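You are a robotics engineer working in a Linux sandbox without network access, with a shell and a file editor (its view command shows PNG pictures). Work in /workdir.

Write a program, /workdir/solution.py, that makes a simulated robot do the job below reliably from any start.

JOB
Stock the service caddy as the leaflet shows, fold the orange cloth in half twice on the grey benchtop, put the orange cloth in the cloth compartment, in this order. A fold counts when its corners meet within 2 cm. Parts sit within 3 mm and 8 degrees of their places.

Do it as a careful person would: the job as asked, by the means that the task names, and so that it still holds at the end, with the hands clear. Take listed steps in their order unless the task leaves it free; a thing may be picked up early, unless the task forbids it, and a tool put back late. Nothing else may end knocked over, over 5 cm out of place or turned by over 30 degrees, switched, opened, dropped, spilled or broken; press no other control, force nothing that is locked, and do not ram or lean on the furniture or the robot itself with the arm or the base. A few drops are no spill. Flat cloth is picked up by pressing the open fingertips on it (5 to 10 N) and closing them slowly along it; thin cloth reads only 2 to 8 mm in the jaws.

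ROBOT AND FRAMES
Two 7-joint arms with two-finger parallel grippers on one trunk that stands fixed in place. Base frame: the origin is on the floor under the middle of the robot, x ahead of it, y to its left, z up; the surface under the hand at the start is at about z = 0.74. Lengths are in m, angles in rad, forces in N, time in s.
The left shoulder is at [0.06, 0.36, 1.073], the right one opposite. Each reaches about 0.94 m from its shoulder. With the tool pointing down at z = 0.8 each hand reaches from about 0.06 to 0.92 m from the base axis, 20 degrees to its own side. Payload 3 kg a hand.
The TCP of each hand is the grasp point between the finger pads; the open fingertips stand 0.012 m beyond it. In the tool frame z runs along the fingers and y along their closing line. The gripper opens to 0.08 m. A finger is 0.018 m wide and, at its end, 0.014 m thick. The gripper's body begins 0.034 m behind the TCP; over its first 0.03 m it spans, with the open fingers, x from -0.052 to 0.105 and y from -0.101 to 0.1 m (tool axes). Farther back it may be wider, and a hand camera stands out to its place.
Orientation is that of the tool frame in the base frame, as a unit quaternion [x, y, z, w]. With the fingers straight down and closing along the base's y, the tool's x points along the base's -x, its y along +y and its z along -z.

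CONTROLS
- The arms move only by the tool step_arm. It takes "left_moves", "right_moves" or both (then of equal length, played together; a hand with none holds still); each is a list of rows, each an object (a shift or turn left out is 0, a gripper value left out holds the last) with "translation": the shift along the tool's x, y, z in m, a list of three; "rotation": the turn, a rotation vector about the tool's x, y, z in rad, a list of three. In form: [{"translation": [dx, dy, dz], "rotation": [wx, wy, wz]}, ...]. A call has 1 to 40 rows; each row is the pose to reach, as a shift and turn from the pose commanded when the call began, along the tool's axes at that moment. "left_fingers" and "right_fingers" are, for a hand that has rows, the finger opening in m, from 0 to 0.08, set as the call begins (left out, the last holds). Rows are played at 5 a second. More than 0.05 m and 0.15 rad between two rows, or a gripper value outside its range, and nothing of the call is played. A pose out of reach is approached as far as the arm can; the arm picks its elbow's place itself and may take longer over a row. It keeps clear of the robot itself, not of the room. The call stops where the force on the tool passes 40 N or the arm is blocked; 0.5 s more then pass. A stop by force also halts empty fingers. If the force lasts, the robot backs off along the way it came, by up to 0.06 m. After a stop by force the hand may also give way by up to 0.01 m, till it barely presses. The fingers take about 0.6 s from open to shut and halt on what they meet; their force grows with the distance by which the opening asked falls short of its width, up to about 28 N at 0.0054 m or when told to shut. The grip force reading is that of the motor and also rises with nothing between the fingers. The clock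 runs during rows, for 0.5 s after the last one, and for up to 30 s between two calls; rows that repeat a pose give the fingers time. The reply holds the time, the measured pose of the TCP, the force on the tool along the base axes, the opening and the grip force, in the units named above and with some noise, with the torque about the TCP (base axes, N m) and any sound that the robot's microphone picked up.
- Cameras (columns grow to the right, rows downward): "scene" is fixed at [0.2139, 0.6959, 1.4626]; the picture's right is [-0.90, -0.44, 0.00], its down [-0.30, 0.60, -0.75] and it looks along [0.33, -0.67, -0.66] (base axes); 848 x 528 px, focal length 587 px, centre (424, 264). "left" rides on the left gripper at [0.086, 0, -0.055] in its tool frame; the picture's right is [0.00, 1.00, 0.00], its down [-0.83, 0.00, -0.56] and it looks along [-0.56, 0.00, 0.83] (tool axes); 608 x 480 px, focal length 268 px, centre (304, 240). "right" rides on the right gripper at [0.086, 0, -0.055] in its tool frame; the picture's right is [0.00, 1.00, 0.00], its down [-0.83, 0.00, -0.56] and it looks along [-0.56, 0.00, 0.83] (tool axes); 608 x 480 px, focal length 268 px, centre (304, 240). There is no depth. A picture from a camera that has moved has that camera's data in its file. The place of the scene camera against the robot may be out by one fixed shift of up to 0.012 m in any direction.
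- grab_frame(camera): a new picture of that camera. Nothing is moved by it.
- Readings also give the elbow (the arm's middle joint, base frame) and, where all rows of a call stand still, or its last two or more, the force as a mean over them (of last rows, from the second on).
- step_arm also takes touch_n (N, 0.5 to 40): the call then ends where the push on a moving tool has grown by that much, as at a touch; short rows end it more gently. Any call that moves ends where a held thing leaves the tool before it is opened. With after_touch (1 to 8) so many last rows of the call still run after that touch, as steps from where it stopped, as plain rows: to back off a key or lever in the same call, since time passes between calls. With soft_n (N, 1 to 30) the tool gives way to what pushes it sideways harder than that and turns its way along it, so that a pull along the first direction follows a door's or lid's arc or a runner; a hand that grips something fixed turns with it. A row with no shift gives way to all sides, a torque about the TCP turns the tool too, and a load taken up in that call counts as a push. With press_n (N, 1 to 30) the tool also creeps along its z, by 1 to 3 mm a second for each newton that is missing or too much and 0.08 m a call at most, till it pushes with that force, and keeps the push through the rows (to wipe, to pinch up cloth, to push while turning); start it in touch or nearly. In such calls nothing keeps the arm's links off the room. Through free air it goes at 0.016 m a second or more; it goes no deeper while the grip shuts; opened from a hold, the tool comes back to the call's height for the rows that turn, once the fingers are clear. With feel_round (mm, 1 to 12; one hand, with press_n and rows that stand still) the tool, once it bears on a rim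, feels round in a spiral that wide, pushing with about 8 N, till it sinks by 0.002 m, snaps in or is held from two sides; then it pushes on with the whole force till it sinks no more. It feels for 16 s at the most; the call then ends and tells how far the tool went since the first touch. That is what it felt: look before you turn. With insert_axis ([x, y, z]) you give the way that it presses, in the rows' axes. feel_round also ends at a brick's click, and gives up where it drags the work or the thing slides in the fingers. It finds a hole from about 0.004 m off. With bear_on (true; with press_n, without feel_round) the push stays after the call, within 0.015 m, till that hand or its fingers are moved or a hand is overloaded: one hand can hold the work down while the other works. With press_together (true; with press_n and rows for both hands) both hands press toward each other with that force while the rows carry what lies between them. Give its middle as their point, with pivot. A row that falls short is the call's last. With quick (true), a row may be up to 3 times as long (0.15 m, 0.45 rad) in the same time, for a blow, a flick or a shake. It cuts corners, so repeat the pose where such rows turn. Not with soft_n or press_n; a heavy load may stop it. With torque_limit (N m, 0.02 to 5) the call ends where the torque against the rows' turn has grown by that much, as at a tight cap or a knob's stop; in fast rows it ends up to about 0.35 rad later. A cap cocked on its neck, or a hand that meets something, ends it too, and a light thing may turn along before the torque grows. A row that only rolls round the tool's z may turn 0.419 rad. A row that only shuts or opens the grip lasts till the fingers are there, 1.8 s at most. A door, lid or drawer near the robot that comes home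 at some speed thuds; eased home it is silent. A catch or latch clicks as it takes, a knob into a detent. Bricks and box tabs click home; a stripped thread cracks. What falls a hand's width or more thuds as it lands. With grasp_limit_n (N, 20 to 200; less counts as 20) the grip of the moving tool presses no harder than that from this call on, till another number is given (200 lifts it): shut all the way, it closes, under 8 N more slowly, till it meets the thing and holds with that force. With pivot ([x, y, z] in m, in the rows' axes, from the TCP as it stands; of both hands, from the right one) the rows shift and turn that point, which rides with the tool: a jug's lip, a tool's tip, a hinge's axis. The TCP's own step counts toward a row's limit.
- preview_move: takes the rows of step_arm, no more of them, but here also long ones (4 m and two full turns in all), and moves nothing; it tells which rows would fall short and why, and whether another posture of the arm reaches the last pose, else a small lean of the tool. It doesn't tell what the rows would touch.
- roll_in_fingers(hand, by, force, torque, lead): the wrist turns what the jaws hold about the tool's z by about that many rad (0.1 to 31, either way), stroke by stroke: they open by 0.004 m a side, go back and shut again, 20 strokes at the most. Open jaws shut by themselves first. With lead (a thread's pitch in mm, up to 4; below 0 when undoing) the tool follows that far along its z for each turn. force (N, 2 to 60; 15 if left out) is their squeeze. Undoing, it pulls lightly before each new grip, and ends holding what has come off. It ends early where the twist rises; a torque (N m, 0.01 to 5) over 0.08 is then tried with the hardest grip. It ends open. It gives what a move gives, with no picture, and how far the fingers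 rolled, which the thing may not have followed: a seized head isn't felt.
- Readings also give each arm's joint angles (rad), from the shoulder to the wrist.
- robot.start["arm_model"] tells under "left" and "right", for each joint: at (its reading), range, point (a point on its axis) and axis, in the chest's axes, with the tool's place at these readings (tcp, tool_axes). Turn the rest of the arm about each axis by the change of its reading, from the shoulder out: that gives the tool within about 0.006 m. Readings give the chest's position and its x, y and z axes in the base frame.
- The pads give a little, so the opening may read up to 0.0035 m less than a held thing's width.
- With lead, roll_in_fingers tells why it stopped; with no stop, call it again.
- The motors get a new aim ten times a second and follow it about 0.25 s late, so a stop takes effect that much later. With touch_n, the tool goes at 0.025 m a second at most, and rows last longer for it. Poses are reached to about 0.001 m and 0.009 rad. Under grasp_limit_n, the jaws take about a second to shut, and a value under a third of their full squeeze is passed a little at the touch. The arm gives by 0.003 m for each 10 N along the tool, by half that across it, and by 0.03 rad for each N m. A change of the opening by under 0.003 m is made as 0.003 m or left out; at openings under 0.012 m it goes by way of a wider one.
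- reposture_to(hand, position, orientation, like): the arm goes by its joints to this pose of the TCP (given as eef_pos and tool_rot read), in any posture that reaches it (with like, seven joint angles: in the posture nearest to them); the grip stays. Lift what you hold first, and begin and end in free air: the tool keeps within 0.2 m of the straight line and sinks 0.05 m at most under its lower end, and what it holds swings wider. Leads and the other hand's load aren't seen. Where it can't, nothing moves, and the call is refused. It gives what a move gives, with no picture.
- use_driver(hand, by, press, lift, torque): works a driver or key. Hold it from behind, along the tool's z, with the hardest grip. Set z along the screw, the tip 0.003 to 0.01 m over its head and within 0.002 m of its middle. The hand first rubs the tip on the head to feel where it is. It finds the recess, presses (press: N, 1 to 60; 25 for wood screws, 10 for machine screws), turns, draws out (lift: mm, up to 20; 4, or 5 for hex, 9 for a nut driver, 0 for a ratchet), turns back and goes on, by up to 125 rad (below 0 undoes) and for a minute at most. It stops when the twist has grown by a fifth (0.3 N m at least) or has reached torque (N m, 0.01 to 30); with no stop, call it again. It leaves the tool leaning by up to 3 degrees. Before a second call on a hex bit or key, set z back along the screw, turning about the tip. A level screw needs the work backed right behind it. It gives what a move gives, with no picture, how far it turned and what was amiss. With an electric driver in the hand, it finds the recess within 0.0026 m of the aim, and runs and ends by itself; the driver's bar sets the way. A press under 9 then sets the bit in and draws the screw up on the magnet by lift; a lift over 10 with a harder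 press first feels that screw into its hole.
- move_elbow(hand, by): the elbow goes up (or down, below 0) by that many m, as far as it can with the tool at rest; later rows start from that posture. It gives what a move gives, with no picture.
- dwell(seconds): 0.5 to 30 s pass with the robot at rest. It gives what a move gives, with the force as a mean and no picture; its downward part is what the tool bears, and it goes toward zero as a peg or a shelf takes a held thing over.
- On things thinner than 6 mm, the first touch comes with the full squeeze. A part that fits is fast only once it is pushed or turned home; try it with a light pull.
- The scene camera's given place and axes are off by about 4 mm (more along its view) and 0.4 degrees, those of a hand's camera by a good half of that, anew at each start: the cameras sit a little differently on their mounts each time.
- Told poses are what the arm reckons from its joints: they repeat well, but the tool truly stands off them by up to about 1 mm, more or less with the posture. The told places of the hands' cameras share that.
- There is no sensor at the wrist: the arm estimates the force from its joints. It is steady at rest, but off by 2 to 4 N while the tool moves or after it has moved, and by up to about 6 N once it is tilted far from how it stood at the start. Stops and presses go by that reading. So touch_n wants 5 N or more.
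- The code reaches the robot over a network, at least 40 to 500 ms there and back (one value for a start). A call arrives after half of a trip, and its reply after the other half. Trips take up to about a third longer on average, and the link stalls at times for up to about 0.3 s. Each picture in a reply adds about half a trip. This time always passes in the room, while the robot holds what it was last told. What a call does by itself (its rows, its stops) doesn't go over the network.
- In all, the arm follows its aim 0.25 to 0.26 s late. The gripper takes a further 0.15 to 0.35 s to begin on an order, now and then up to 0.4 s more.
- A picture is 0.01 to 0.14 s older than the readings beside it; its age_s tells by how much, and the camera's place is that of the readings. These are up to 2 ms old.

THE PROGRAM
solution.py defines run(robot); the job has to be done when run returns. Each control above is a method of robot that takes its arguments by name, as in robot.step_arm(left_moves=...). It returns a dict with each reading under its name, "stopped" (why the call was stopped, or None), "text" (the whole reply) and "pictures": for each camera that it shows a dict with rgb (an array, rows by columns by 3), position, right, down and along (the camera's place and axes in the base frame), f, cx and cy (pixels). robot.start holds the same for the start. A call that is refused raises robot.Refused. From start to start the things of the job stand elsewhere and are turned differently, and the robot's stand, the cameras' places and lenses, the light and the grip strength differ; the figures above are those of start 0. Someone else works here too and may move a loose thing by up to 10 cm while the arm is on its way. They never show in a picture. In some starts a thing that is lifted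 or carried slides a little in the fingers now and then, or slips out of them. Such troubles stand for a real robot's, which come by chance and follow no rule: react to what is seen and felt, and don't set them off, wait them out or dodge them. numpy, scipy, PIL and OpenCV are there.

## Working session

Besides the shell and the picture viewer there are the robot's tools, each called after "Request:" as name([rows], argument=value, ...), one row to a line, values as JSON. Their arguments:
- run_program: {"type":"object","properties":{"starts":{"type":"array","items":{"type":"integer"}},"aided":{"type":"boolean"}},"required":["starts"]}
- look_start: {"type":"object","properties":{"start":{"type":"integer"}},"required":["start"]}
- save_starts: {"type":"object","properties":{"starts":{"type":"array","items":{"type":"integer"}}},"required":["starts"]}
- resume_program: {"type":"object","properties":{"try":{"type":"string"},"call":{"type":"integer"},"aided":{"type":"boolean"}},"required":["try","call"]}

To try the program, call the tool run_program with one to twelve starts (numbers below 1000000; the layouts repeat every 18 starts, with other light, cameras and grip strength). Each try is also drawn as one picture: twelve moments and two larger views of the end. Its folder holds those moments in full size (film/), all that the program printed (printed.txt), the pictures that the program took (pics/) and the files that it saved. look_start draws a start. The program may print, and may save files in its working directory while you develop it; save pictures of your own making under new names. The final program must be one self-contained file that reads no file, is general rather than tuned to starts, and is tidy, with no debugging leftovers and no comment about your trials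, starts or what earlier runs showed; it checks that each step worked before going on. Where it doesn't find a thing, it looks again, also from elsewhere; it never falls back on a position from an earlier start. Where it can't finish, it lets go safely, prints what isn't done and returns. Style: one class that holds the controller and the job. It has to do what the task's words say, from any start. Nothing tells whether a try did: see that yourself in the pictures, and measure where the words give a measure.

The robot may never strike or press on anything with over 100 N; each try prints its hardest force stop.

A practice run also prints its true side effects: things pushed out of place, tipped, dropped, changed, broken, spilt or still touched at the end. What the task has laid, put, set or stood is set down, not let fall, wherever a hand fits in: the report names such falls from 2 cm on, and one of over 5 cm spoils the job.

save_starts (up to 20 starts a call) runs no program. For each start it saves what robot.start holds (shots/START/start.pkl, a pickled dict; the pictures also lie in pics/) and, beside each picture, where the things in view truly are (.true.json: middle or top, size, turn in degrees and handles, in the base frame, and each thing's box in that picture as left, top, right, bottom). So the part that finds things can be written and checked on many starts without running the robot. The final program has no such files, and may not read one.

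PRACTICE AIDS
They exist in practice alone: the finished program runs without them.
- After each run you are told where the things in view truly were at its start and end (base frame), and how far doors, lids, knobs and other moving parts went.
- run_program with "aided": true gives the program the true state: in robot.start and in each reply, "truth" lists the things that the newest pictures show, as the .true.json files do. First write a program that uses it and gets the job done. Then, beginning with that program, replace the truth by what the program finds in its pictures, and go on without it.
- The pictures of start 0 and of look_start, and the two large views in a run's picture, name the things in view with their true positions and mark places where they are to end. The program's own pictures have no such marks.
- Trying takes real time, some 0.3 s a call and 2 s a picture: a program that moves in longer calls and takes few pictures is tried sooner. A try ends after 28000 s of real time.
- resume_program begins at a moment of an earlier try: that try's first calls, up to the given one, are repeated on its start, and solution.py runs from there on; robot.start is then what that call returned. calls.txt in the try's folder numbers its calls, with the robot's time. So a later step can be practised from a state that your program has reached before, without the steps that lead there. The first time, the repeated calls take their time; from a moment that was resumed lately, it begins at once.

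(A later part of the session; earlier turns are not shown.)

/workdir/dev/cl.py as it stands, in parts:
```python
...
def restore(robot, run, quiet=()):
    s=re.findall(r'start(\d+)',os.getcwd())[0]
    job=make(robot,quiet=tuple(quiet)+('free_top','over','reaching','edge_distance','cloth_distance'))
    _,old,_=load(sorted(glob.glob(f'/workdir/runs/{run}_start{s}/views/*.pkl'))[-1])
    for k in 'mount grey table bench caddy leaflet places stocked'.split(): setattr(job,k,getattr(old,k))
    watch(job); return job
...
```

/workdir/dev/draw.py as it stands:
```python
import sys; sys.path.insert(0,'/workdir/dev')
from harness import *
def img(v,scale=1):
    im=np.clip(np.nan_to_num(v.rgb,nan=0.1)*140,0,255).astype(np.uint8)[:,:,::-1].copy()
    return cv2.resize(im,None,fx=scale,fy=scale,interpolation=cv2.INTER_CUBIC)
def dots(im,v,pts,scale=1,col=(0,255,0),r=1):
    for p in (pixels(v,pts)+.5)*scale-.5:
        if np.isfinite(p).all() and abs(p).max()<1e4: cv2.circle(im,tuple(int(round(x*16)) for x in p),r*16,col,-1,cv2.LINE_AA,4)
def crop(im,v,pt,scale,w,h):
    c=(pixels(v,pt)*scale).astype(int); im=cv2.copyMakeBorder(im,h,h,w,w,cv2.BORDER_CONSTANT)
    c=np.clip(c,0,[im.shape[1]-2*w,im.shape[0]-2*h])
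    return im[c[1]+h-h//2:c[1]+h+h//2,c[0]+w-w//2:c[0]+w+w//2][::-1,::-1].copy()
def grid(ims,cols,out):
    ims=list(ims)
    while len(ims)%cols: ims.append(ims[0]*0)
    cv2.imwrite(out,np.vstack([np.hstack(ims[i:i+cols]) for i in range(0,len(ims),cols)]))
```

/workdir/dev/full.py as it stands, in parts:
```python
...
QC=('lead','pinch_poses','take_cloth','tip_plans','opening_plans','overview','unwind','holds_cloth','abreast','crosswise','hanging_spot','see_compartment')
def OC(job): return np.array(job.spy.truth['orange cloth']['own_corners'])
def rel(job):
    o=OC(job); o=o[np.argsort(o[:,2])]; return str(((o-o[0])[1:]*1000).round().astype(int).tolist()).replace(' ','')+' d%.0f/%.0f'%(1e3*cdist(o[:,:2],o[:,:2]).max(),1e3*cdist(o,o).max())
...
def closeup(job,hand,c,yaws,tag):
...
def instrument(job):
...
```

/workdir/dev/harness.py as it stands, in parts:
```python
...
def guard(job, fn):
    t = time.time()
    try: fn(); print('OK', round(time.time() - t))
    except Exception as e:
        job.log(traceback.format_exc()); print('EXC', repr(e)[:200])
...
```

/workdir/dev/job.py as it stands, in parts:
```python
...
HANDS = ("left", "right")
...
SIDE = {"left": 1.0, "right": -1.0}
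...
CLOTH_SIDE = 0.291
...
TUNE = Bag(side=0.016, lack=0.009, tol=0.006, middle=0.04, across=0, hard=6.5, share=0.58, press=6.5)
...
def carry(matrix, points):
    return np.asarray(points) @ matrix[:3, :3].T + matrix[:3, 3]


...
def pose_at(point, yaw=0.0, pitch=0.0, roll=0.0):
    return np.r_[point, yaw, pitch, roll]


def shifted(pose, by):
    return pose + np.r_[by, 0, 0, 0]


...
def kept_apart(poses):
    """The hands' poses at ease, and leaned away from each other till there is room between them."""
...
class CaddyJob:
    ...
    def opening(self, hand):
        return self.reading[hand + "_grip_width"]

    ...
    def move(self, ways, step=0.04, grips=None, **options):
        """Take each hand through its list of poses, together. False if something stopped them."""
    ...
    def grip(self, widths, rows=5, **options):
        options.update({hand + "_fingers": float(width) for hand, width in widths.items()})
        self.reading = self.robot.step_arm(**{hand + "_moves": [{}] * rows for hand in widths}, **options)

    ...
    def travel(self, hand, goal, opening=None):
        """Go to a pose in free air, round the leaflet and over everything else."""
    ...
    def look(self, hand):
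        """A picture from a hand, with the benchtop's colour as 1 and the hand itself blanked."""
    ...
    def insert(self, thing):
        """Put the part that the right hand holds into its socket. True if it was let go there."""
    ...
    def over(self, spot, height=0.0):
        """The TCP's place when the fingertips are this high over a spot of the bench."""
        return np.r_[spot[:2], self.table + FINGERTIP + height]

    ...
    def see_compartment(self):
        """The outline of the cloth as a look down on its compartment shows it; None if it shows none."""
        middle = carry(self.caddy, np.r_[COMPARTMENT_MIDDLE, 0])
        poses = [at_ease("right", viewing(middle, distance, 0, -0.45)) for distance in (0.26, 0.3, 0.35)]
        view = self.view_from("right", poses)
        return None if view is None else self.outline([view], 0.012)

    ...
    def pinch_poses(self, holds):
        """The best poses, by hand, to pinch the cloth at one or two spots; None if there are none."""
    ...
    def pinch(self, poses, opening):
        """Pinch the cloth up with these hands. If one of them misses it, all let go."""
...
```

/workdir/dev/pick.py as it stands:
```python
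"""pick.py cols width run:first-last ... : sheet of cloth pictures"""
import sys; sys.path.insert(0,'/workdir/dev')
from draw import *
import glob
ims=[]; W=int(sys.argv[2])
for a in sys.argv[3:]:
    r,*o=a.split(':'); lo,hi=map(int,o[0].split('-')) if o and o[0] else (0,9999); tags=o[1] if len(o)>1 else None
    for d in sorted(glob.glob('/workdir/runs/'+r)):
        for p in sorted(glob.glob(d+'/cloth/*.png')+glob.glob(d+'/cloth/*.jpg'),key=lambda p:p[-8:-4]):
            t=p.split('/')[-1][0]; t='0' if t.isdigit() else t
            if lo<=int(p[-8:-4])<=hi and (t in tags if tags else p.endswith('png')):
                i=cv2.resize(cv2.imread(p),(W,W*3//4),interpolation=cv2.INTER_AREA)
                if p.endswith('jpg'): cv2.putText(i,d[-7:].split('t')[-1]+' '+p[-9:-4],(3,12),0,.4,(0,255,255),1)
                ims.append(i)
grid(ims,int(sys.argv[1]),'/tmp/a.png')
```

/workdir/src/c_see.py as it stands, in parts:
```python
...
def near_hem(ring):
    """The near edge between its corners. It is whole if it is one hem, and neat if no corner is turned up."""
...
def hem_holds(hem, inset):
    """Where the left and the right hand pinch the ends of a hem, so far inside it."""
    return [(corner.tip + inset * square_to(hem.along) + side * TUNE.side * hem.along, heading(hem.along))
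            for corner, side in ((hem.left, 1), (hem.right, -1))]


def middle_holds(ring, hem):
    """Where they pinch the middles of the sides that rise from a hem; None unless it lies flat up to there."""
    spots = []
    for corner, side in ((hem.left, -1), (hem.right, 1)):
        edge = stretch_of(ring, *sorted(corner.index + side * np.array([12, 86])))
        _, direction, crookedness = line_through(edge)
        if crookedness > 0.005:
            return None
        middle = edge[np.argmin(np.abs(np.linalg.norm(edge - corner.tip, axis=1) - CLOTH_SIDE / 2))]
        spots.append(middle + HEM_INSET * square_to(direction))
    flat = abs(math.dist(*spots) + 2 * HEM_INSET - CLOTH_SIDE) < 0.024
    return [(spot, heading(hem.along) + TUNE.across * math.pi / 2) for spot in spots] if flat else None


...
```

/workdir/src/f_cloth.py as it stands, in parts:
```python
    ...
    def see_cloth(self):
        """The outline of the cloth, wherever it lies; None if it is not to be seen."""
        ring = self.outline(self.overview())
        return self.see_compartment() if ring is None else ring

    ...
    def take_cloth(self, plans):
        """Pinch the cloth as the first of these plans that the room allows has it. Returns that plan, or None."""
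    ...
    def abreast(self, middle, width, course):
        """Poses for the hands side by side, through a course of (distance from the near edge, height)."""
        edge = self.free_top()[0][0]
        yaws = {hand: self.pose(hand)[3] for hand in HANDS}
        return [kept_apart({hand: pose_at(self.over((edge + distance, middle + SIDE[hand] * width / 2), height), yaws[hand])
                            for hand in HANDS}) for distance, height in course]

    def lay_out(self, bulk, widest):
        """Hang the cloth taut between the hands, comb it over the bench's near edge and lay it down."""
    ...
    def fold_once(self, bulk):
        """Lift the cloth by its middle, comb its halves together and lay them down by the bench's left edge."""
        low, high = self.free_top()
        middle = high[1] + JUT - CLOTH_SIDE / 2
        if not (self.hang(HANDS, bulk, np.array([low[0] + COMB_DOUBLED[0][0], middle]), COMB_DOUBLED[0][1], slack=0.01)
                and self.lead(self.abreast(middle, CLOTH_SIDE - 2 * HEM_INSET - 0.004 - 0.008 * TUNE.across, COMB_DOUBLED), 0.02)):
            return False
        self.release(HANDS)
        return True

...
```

View /tmp/a.png

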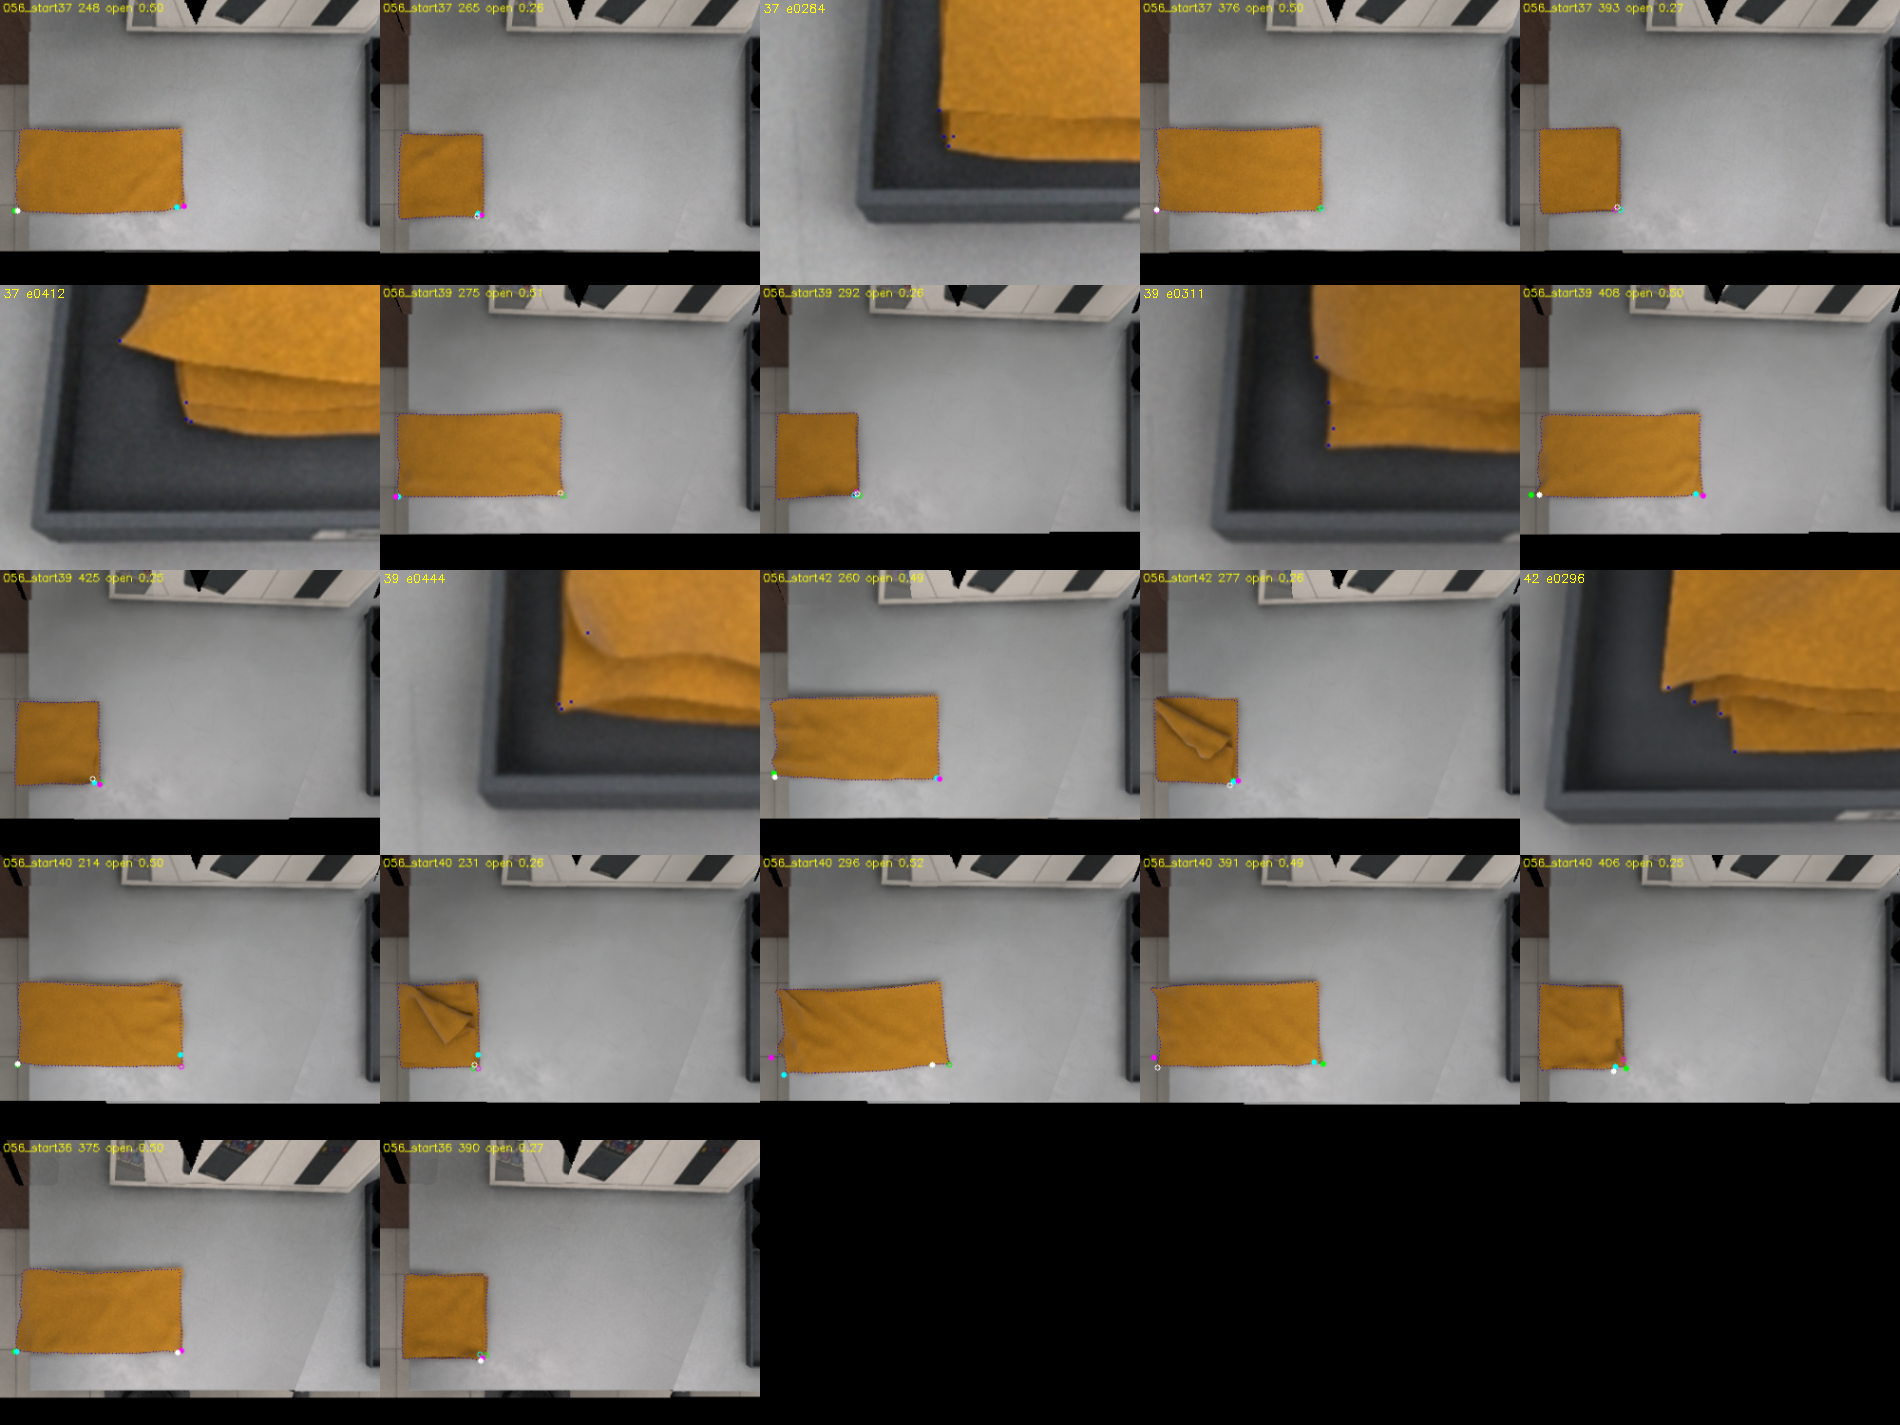

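```bash
cd /workdir
cat > solution.py <<'E'
import sys; sys.path.insert(0,'/workdir/dev')
from full import *
def run(robot):
    job=restore(robot,'056',QC); instrument(job)
    def go():
        job.see_compartment(); o=OC(job); c=o[np.argsort(o[:,2])][:3].mean(0); print(rel(job))
        mid=carry(job.caddy,np.r_[COMPARTMENT_MIDDLE,0]); inward=np.r_[np.sign(mid-c)[:2],0]
        for ins,force,rows in ((.022,5,3),(.008,5,3),(.016,12,10)):
            p=pose_at(job.over(c+inward*ins,.012),0.8)
            job.travel('right',shifted(p,UP*.04+inward*.015),0.0)
            job.move({'right':[shifted(p,UP*.008+inward*.01),p]},.01)
            job.move({'right':[shifted(p,UP*-.008)]},.004,touch_n=6)
            job.grip({'right':0},rows,press_n=force)
            job.move({'right':[shifted(p,UP*.05)]},.01)
            closeup(job,'right',c,(0,),'e'); print(rel(job))
        job.reading=job.robot.dwell(seconds=20); job.look('right'); print(rel(job))
    guard(job,go)
E
```

```text
(no output)
```

Request:
resume_program(try="056_start39", call=311, aided=true)

```text
start 39: the program ran to its end; ended at 731 s after 25 calls; force stops 0; side effects: none; picture: runs/057_start39/film.png
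truly, at the start (base frame, m): white cleaner bottle middle [0.561, 0.075, 0.776], turned -81.0 degrees; black battery pack middle [0.639, 0.124, 0.769], turned -73.0 degrees; green screw tube middle [0.499, 0.112, 0.769], turned -136.0 degrees; brown oil bottle middle [0.42, 0.155, 0.77], turned 130.0 degrees; yellow grease pot middle [0.674, 0.216, 0.76], turned 134.0 degrees; purple fuse box middle [0.406, 0.245, 0.76], turned 25.0 degrees; red horn box middle [0.558, 0.161, 0.761], turned -144.0 degrees; orange cloth middle [0.413, -0.063, 0.762], its own corners [[0.515, -0.057, 0.741], [0.438, -0.114, 0.741], [0.381, -0.103, 0.741], [0.415, 0.014, 0.746]], 24% lying open; grey benchtop top [0.592, -0.125, 0.74], turned -90.0 degrees; cloth compartment top [0.446, -0.403, 0.744], turned -90.0 degrees; service caddy middle [0.505, -0.403, 0.752], turned -90.0 degrees; service caddy leaflet middle [0.777, -0.063, 0.873], turned -92.0 degrees
truly, at the end (base frame, m): white cleaner bottle middle [0.633, -0.332, 0.78], turned -15.0 degrees; black battery pack middle [0.633, -0.38, 0.773], turned -90.0 degrees; green screw tube middle [0.633, -0.426, 0.773], turned -75.0 degrees; brown oil bottle middle [0.633, -0.473, 0.774], turned -173.0 degrees; yellow grease pot middle [0.57, -0.333, 0.764], turned 126.0 degrees; purple fuse box middle [0.571, -0.379, 0.764], turned 90.0 degrees; blue servo tester middle [0.57, -0.427, 0.771], turned 90.0 degrees; red horn box middle [0.571, -0.474, 0.765], turned -90.0 degrees; orange cloth middle [0.438, -0.395, 0.747], its own corners [[0.364, -0.324, 0.748], [0.374, -0.324, 0.749], [0.378, -0.319, 0.76], [0.37, -0.324, 0.745]], 26% lying open; grey benchtop top [0.592, -0.125, 0.74], turned -90.0 degrees; cloth compartment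 top [0.445, -0.403, 0.744], turned -90.0 degrees; service caddy middle [0.505, -0.403, 0.752], turned -90.0 degrees; service caddy leaflet middle [0.777, -0.063, 0.873], turned -92.0 degrees
[[-5,1,5],[4,1,6],[9,3,19]] d14/21
[[-5,0,3],[4,0,4],[8,4,16]] d14/19
[[-6,0,3],[4,0,4],[8,4,15]] d15/19
[[-6,0,3],[4,0,4],[8,5,15]] d15/19
[[-6,0,3],[4,0,4],[8,5,15]] d15/19
OK 82
```

```bash
cd /workdir; grep -n "^ .*\. " runs/057_start39/log.txt | cut -c1-200 | sed -n 2,24p; ls runs/057_start39/pics | tail; grep -h "PLAN\|TRUE\|#" runs/056_start39/log.txt | grep -v seated | cut -c1-330 | sed 's/hem={left.*along/../' | head -30
```

```text
2:   3  675.4   . 10r r[0.4065, -0.361, 0.8048] w0.0 F[0.4, -0.5, 1.2] {'right_fingers': 0.0}  
3:   4  678.0   . 6r r[0.3903, -0.3467, 0.7657] w0.0 F[0.4, -0.1, 1.5]   
4:   5  679.4   . 3r r[0.3915, -0.3455, 0.7598] w0.0 F[-1.4, -0.6, 3.0] M[0.11, -0.15, -0.12] Z[-2. -1.] {'touch_n': 6} STOP changed by as much as was asked; the command 
5:   6  680.6   . 3r r[0.391, -0.3459, 0.7596] w0.0 F[-0.6, -0.1, 3.9] M[0.08, -0.1, -0.15] Z[-2. -1.] oc [[0.364, -0.324, 0.745], [0.373, -0.324, 0.746], [0.377, -0.316, 0.746], [0.37, -0.323, 0.744]
6:   7  682.5   . 6r r[0.3904, -0.3462, 0.814] w0.0 F[0.0, -0.8, 0.5]   
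7:   8  684.9   . 9r r[0.4075, -0.324, 0.8226] w0.0797 F[-0.4, -0.3, 0.5] {'right_fingers': 0.08}  
9:  10  688.0   . 9r r[0.3917, -0.3477, 0.805] w0.0 F[-0.7, 0.4, 1.7] {'right_fingers': 0.0}  
10:  11  689.8   . 6r r[0.3761, -0.3322, 0.7648] w0.0 F[0.1, -1.2, 1.4]   
11:  12  691.1   . 2r r[0.3779, -0.3318, 0.7598] w0.0 F[0.0, -0.1, 2.8] M[0.12, 0.04, 0.03] Z[0. 4.] {'touch_n': 6} STOP changed by as much as was asked; the command 
12:  13  692.3   . 3r r[0.3774, -0.332, 0.7595] w0.0 F[1.0, 0.4, 4.7] M[-0.03, 0.08, 0.05] Z[-2.  4.] oc [[0.365, -0.324, 0.745], [0.374, -0.324, 0.746], [0.378, -0.316, 0.746], [0.37, -0.323, 0.744]]
13:  14  694.1   . 6r r[0.3763, -0.3328, 0.8138] w0.0 F[0.1, -0.1, 0.6]   
14:  15  696.5   . 9r r[0.4078, -0.3241, 0.8237] w0.0799 F[-1.1, -1.1, 1.4] {'right_fingers': 0.08}  
16:  17  699.4   . 9r r[0.399, -0.3554, 0.8052] w0.0 F[1.3, -1.0, 1.9] {'right_fingers': 0.0}  
17:  18  701.4   . 6r r[0.3849, -0.3409, 0.7646] w0.0 F[-0.1, -1.4, 1.3]   
18:  19  702.6   . 2r r[0.3846, -0.3402, 0.7599] w0.0 F[0.2, -1.7, 2.5] M[0.23, 0.01, -0.02] Z[3. 3.] {'touch_n': 6} STOP changed by as much as was asked; the command 
19:  20  705.2   . 10r r[0.3853, -0.34, 0.7591] w0.0 F[-0.4, -1.6, 12.1] M[0.2, 0.05, -0.04] Z[-1.  2.] oc [[0.364, -0.324, 0.745], [0.374, -0.324, 0.745], [0.378, -0.316, 0.746], [0.37, -0.324, 0.744
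20:  21  707.4   . 6r r[0.3847, -0.34, 0.8123] w0.0 F[-0.4, 0.6, 0.8]   
21:  22  709.8   . 9r r[0.4076, -0.325, 0.8233] w0.0796 F[-0.6, 1.8, 1.8] {'right_fingers': 0.08}  
360_right.json
360_right.png
367_right.json
367_right.png
374_right.json
374_right.png
382_right.json
382_right.png
384_right.json
384_right.png
 155  276.4 TRUE [[0.515, -0.057, 0.741], [0.438, -0.114, 0.741], [0.381, -0.103, 0.741], [0.415, 0.014, 0.746]] 0.24 0.803
 155  276.4 PLAN {kind=tip holds=(([0.4889, -0.0576], 2.9286)) hands=(right)}
 203  372.2 TRUE [[0.44, 0.143, 0.741], [0.411, 0.128, 0.745], [0.449, 0.136, 0.741], [0.371, 0.147, 0.742]] 0.17 0.809
 203  372.2 PLAN {kind=tip holds=(([0.3669, 0.1518], -0.5986)) hands=(left)}
 216  411.5 TRUE [[0.482, -0.136, 0.755], [0.564, -0.038, 0.751], [0.517, 0.015, 0.749], [0.354, -0.142, 0.747]] 0.37 0.784
 216  411.5 PLAN {kind=pair holds=(([0.5173, -0.0117], -1.7102), ([0.3771, -0.1489], -0.2439)) hands=(left, right)}
 225  445.8 #s380
 231  459.4 TRUE [[0.343, 0.069, 0.741], [0.405, 0.289, 0.741], [0.605, 0.215, 0.759], [0.462, 0.063, 0.741]] 0.41 0.784
 231  459.4 PLAN {kind=pair holds=(([0.4175, 0.267], -1.0214), ([0.3502, 0.0933], 1.2386)) hands=(left, right)}
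 240  486.7 #s233
 246  501.3 TRUE [[0.575, -0.147, 0.746], [0.572, 0.094, 0.743], [0.362, 0.094, 0.741], [0.471, -0.172, 0.747]] 0.61 0.771
 246  501.3 PLAN {kind=hem ..=[0.389, -0.9213] whole=True neat=True} holds=(([0.3806, 0.0817], -1.1713), ([0.4763, -0.1452], -1.1713)) hands=(left, right)}
 255  523.5 #s258
 261  538.1 TRUE [[0.337, -0.168, 0.741], [0.322, 0.12, 0.741], [0.603, 0.144, 0.755], [0.617, -0.143, 0.751]] 0.95 0.758
 261  538.1 PLAN {kind=middle ..=[0.0483, -0.9988] whole=True neat=True} holds=(([0.4739, 0.1172], -1.5225), ([0.4854, -0.1408], -1.5225)) hands=(left, right)}
 275  574.9 TRUE [[0.368, 0.02, 0.746], [0.367, 0.311, 0.74], [0.366, 0.316, 0.729], [0.372, 0.024, 0.745]] 0.51 0.75
 275  574.9 #F1 [[1,-5,11],[-4,-4,1]] e0,-4,-0,-2 l2,3,1,2 c2,2,2,2
 275  574.9 #leaf 15
 279  587.1 #w2.2
 283  596.6 #j14 L20
 285  597.9 #j23 L20
 292  614.1 TRUE [[0.368, 0.167, 0.746], [0.37, 0.177, 0.747], [0.374, 0.173, 0.761], [0.371, 0.171, 0.745]] 0.26 0.761
 292  614.1 #F2 [[-3,-4,1],[-1,6,2],[3,2,16]] d10/17 e6,5,-2,-3 l2,2,2,1 c1,1,1,1
 292  614.1 #leaf 18
 296  626.1 #w3.2
 300  641.1 #w2.5
 309  666.5 #in e6,7,-3,2 l2,9,1,2 c2,1,1,1
 309  666.5 #STOWED True [[-5,1,5],[4,1,6],[9,3,19]] d14/21 out -11
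 317  673.5 TRUE [[0.364, -0.324, 0.751], [0.373, -0.324, 0.752], [0.378, -0.322, 0.765], [0.369, -0.325, 0.746]] 0.26 0.765
 317  673.5 PLAN {kind=tip holds=(([0.4187, -0.4577], 1.5553)) hands=(right)}
```

```bash
cd /workdir
python - <<'E'
import re
p='/workdir/src/f_cloth.py'; s=open(p).read()
s=s.replace('''        return [kept_apart({hand: pose_at(self.over((edge + distance, middle + SIDE[hand] * width / 2), height), yaws[hand])
                            for hand in HANDS}) for distance, height in course]''','''        return [kept_apart({hand: pose_at(self.over((edge + distance, middle + SIDE[hand] * width / 2), height), yaws[hand])
                            for hand in HANDS}) for distance, height in course]''')
s=s.replace(' - 0.004 - 0.008 * TUNE.across',' - 0.004')
open(p,'w').write(s)
p='/workdir/src/c_see.py'; s=open(p).read()
s=s.replace(' + TUNE.across * math.pi / 2','')
open(p,'w').write(s)
E
cat dev/build.sh; sh dev/build.sh
cat > solution.py <<'E'
import sys; sys.path.insert(0,'/workdir/dev')
from full import *
def run(robot):
    job=restore(robot,'047',QC); instrument(job); job.log('STOCKED')
    def go():
        ring=job.see_cloth()
        for side,inset in ((.036,.013),(.036,.013),(.05,.013),(.05,.013),(.036,.03),(.036,.03)):
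            TUNE.side=side; hem=near_hem(ring); holds=hem_holds(hem,inset)
            plan=job.take_cloth([Bag(kind='hem',hem=hem,holds=holds)])
            ok=plan and job.lay_out(ring.mean(0),math.dist(holds[0][0],holds[1][0])+CLOTH_SIDE-hem.width)
            if not ok: print('no'); return
            ring=job.see_cloth(); o=OC(job); o=o[np.argsort(o[:,0])]; h=near_hem(ring)
            print(side,inset,((o[:,2]-.741)*1e3).round(),job.T['lies_open'],h.neat,middle_holds(ring,h) is not None)
    guard(job,go)
E
```

```text
#!/bin/bash
cat /workdir/src/*.py > /workdir/dev/job.py
```

Request:
resume_program(try="047_start22", call=200, aided=true)

```text
start 22: the program ran to its end; ended at 661 s after 93 calls; force stops 1, the hardest at 40 N; side effects: none; picture: runs/058_start22/film.png
truly, at the start (base frame, m): white cleaner bottle middle [0.388, 0.097, 0.776], turned 80.0 degrees; black battery pack middle [0.663, 0.199, 0.769], turned 95.0 degrees; green screw tube middle [0.312, 0.223, 0.769], turned 31.0 degrees; brown oil bottle middle [0.49, 0.187, 0.77], turned -139.0 degrees; yellow grease pot middle [0.513, 0.105, 0.76], turned -59.0 degrees; purple fuse box middle [0.456, 0.128, 0.76], turned 144.0 degrees; blue servo tester middle [0.264, 0.255, 0.767], turned -75.0 degrees; red horn box middle [0.6, 0.226, 0.761], turned -58.0 degrees; orange cloth middle [0.364, -0.044, 0.758], its own corners [[0.476, -0.007, 0.741], [0.392, -0.078, 0.741], [0.278, -0.062, 0.741], [0.428, -0.013, 0.767]], 25% lying open; grey benchtop top [0.543, -0.125, 0.74], turned -90.0 degrees; cloth compartment top [0.396, -0.403, 0.744], turned -90.0 degrees; service caddy middle [0.455, -0.403, 0.752], turned -90.0 degrees; service caddy leaflet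 middle [0.729, -0.082, 0.873], turned -91.0 degrees
truly, at the end (base frame, m): white cleaner bottle middle [0.583, -0.334, 0.78], turned 137.0 degrees; black battery pack middle [0.584, -0.38, 0.773], turned -91.0 degrees; green screw tube middle [0.583, -0.428, 0.773], turned 97.0 degrees; brown oil bottle middle [0.583, -0.475, 0.774], turned -80.0 degrees; yellow grease pot middle [0.522, -0.333, 0.764], turned -42.0 degrees; purple fuse box middle [0.522, -0.38, 0.764], turned -90.0 degrees; blue servo tester middle [0.521, -0.427, 0.771], turned -90.0 degrees; red horn box middle [0.521, -0.475, 0.765], turned -90.0 degrees; orange cloth middle [0.449, 0.011, 0.743], its own corners [[0.519, -0.133, 0.741], [0.317, -0.135, 0.746], [0.31, 0.158, 0.744], [0.502, 0.14, 0.743]], 82% lying open; grey benchtop top [0.543, -0.125, 0.74], turned -90.0 degrees; cloth compartment top [0.396, -0.403, 0.744], turned -90.0 degrees; service caddy leaflet middle [0.729, -0.082, 0.873], turned -91.0 degrees; service caddy middle [0.455, -0.403, 0.752], turned -90.0 degrees
0.036 0.013 [0. 0. 3. 0.] 0.97 True True
0.036 0.013 [ 8.  1.  0. 15.] 0.89 True True
0.05 0.013 [ 0.  0. 24.  1.] 0.79 True True
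0.05 0.013 [0. 0. 2. 1.] 0.82 True True
0.036 0.03 [ 0.  0.  2. 26.] 0.88 True True
0.036 0.03 [3. 5. 2. 0.] 0.82 True True
OK 484
```

```bash
cd /workdir; python dev/pick.py 4 400 '058_start22'; python dev/cs.py '058*'
```

```text
22: t402 |3:.85 H #s219 |18:.97 H #s218 |33:.89 H #s190 |48:.79 H #s191 |63:.82 H #s219 |78:.88 H STOP #s218 |93:.82 T660
```

View /tmp/a.png

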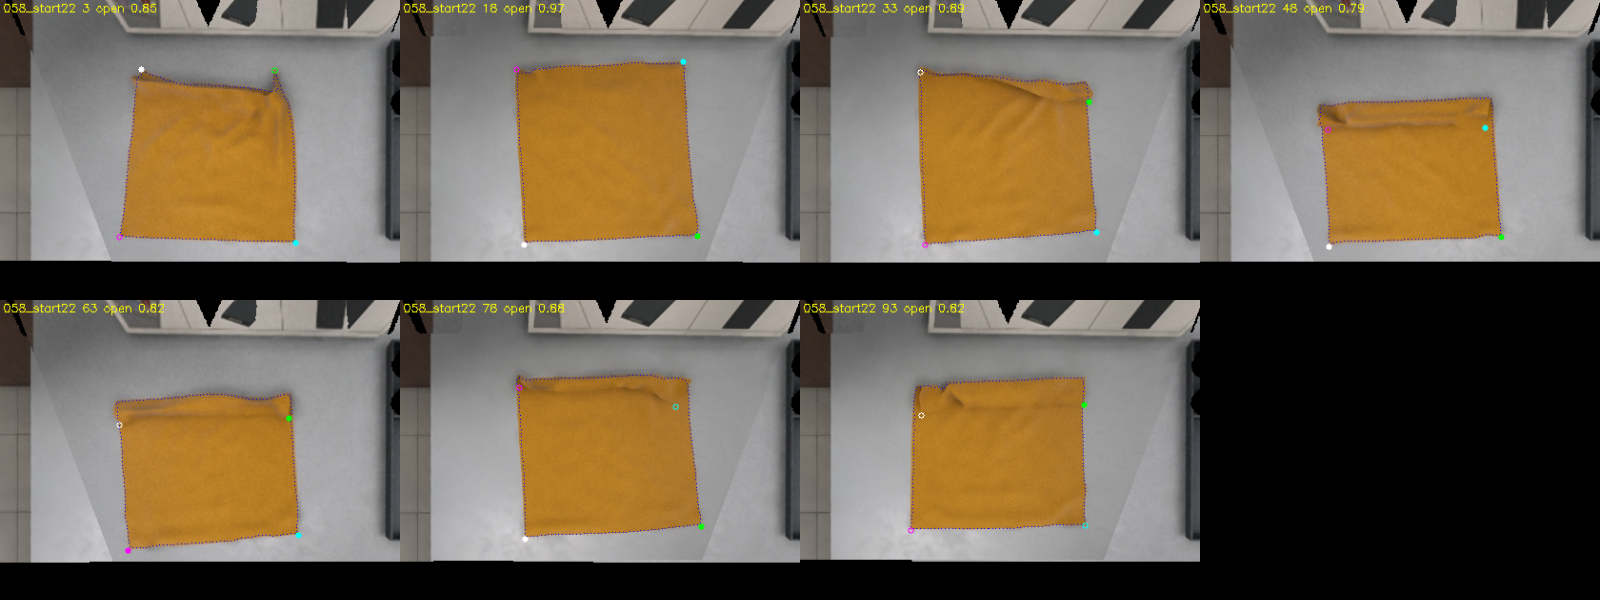

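```bash
cd /workdir
cat > solution.py <<'E'
import sys; sys.path.insert(0,'/workdir/dev')
from full import *
def run(robot):
    job=restore(robot,'047',QC); instrument(job); job.log('STOCKED')
    def go():
        ring=job.see_cloth()
        for side,inset,op in ((.016,.007,.028),(.016,.007,.028),(.028,.007,.028),(.028,.007,.028),(.016,.004,.022),(.016,.004,.022),(.028,.002,.04)):
            TUNE.side=side; hem=near_hem(ring); holds=hem_holds(hem,inset)
            ok=job.pinch(job.pinch_poses(holds),op); w=[job.opening(h) for h in HANDS]
            ok=ok and job.lay_out(ring.mean(0),math.dist(holds[0][0],holds[1][0])+CLOTH_SIDE-hem.width)
            if not ok: print('no',w); return
            ring=job.see_cloth(); o=OC(job); o=o[np.argsort(o[:,0])]; h=near_hem(ring)
            print(side,inset,op,w,((o[:,2]-.741)*1e3).round(),job.T['lies_open'],h.neat,middle_holds(ring,h) is not None)
    guard(job,go)
E
```

```text
(no output)
```

Request:
resume_program(try="047_start22", call=200, aided=true)

```text
start 22: the program ran to its end; ended at 694 s after 125 calls; force stops 7, the hardest at 40 N; side effects: wiper is still touched; picture: runs/059_start22/film.png
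truly, at the start (base frame, m): white cleaner bottle middle [0.388, 0.097, 0.776], turned 80.0 degrees; black battery pack middle [0.663, 0.199, 0.769], turned 95.0 degrees; green screw tube middle [0.312, 0.223, 0.769], turned 31.0 degrees; brown oil bottle middle [0.49, 0.187, 0.77], turned -139.0 degrees; yellow grease pot middle [0.513, 0.105, 0.76], turned -59.0 degrees; purple fuse box middle [0.456, 0.128, 0.76], turned 144.0 degrees; blue servo tester middle [0.264, 0.255, 0.767], turned -75.0 degrees; red horn box middle [0.6, 0.226, 0.761], turned -58.0 degrees; orange cloth middle [0.364, -0.044, 0.758], its own corners [[0.476, -0.007, 0.741], [0.392, -0.078, 0.741], [0.278, -0.062, 0.741], [0.428, -0.013, 0.767]], 25% lying open; grey benchtop top [0.543, -0.125, 0.74], turned -90.0 degrees; cloth compartment top [0.396, -0.403, 0.744], turned -90.0 degrees; service caddy middle [0.455, -0.403, 0.752], turned -90.0 degrees; service caddy leaflet middle [0.729, -0.082, 0.873], turned -91.0 degrees
truly, at the end (base frame, m): white cleaner bottle middle [0.583, -0.334, 0.78], turned 137.0 degrees; black battery pack middle [0.584, -0.38, 0.773], turned -91.0 degrees; green screw tube middle [0.583, -0.428, 0.773], turned 97.0 degrees; brown oil bottle middle [0.583, -0.475, 0.774], turned -80.0 degrees; purple fuse box middle [0.522, -0.38, 0.764], turned -90.0 degrees; blue servo tester middle [0.521, -0.427, 0.771], turned -90.0 degrees; red horn box middle [0.521, -0.475, 0.765], turned -90.0 degrees; orange cloth middle [0.413, 0.105, 0.881], its own corners [[0.384, 0.141, 0.833], [0.495, 0.045, 0.755], [0.305, 0.14, 0.811], [0.4, 0.14, 1.056]], 21% lying open; grey benchtop top [0.543, -0.125, 0.74], turned -90.0 degrees; cloth compartment top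 [0.396, -0.403, 0.744], turned -90.0 degrees; service caddy leaflet middle [0.729, -0.082, 0.873], turned -91.0 degrees; service caddy middle [0.455, -0.403, 0.752], turned -90.0 degrees
0.016 0.007 0.028 [0.002, 0.0019] [ 0.  0. 15. 12.] 0.94 True True
0.016 0.007 0.028 [0.0014, 0.002] [7. 0. 1. 6.] 0.88 True True
0.028 0.007 0.028 [0.0019, 0.002] [ 0.  0. 14.  0.] 0.94 True True
0.028 0.007 0.028 [0.0017, 0.0015] [ 0. 13.  5. 13.] 0.99 True True
0.016 0.004 0.022 [0.0014, 0.0019] [ 0. 12. 14.  2.] 0.96 True True
no [0.002, 0.0019]
OK 480
```

```bash
cd /workdir; python dev/pick.py 4 400 '059_start22'; python dev/cs.py '059*'
```

```text
22: t402 |3:.85 w0 STOP w0 #s259 |28:.94 w19! #s257 |49:.88 w0! #s234 |71:.94 STOP w0 #s234 |91:.99 STOP w14! STOP w0 #s258 |112:.96 w0 nohang nolay_out T693
```

View /tmp/a.png

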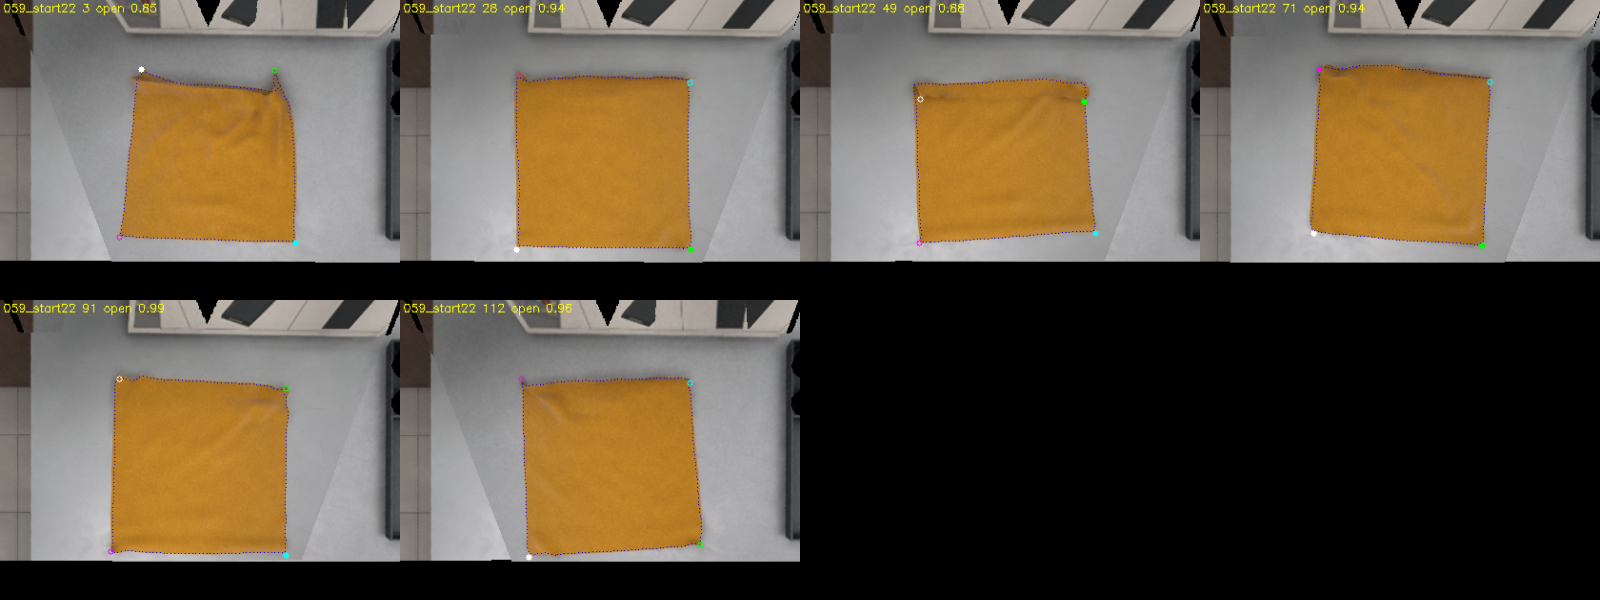

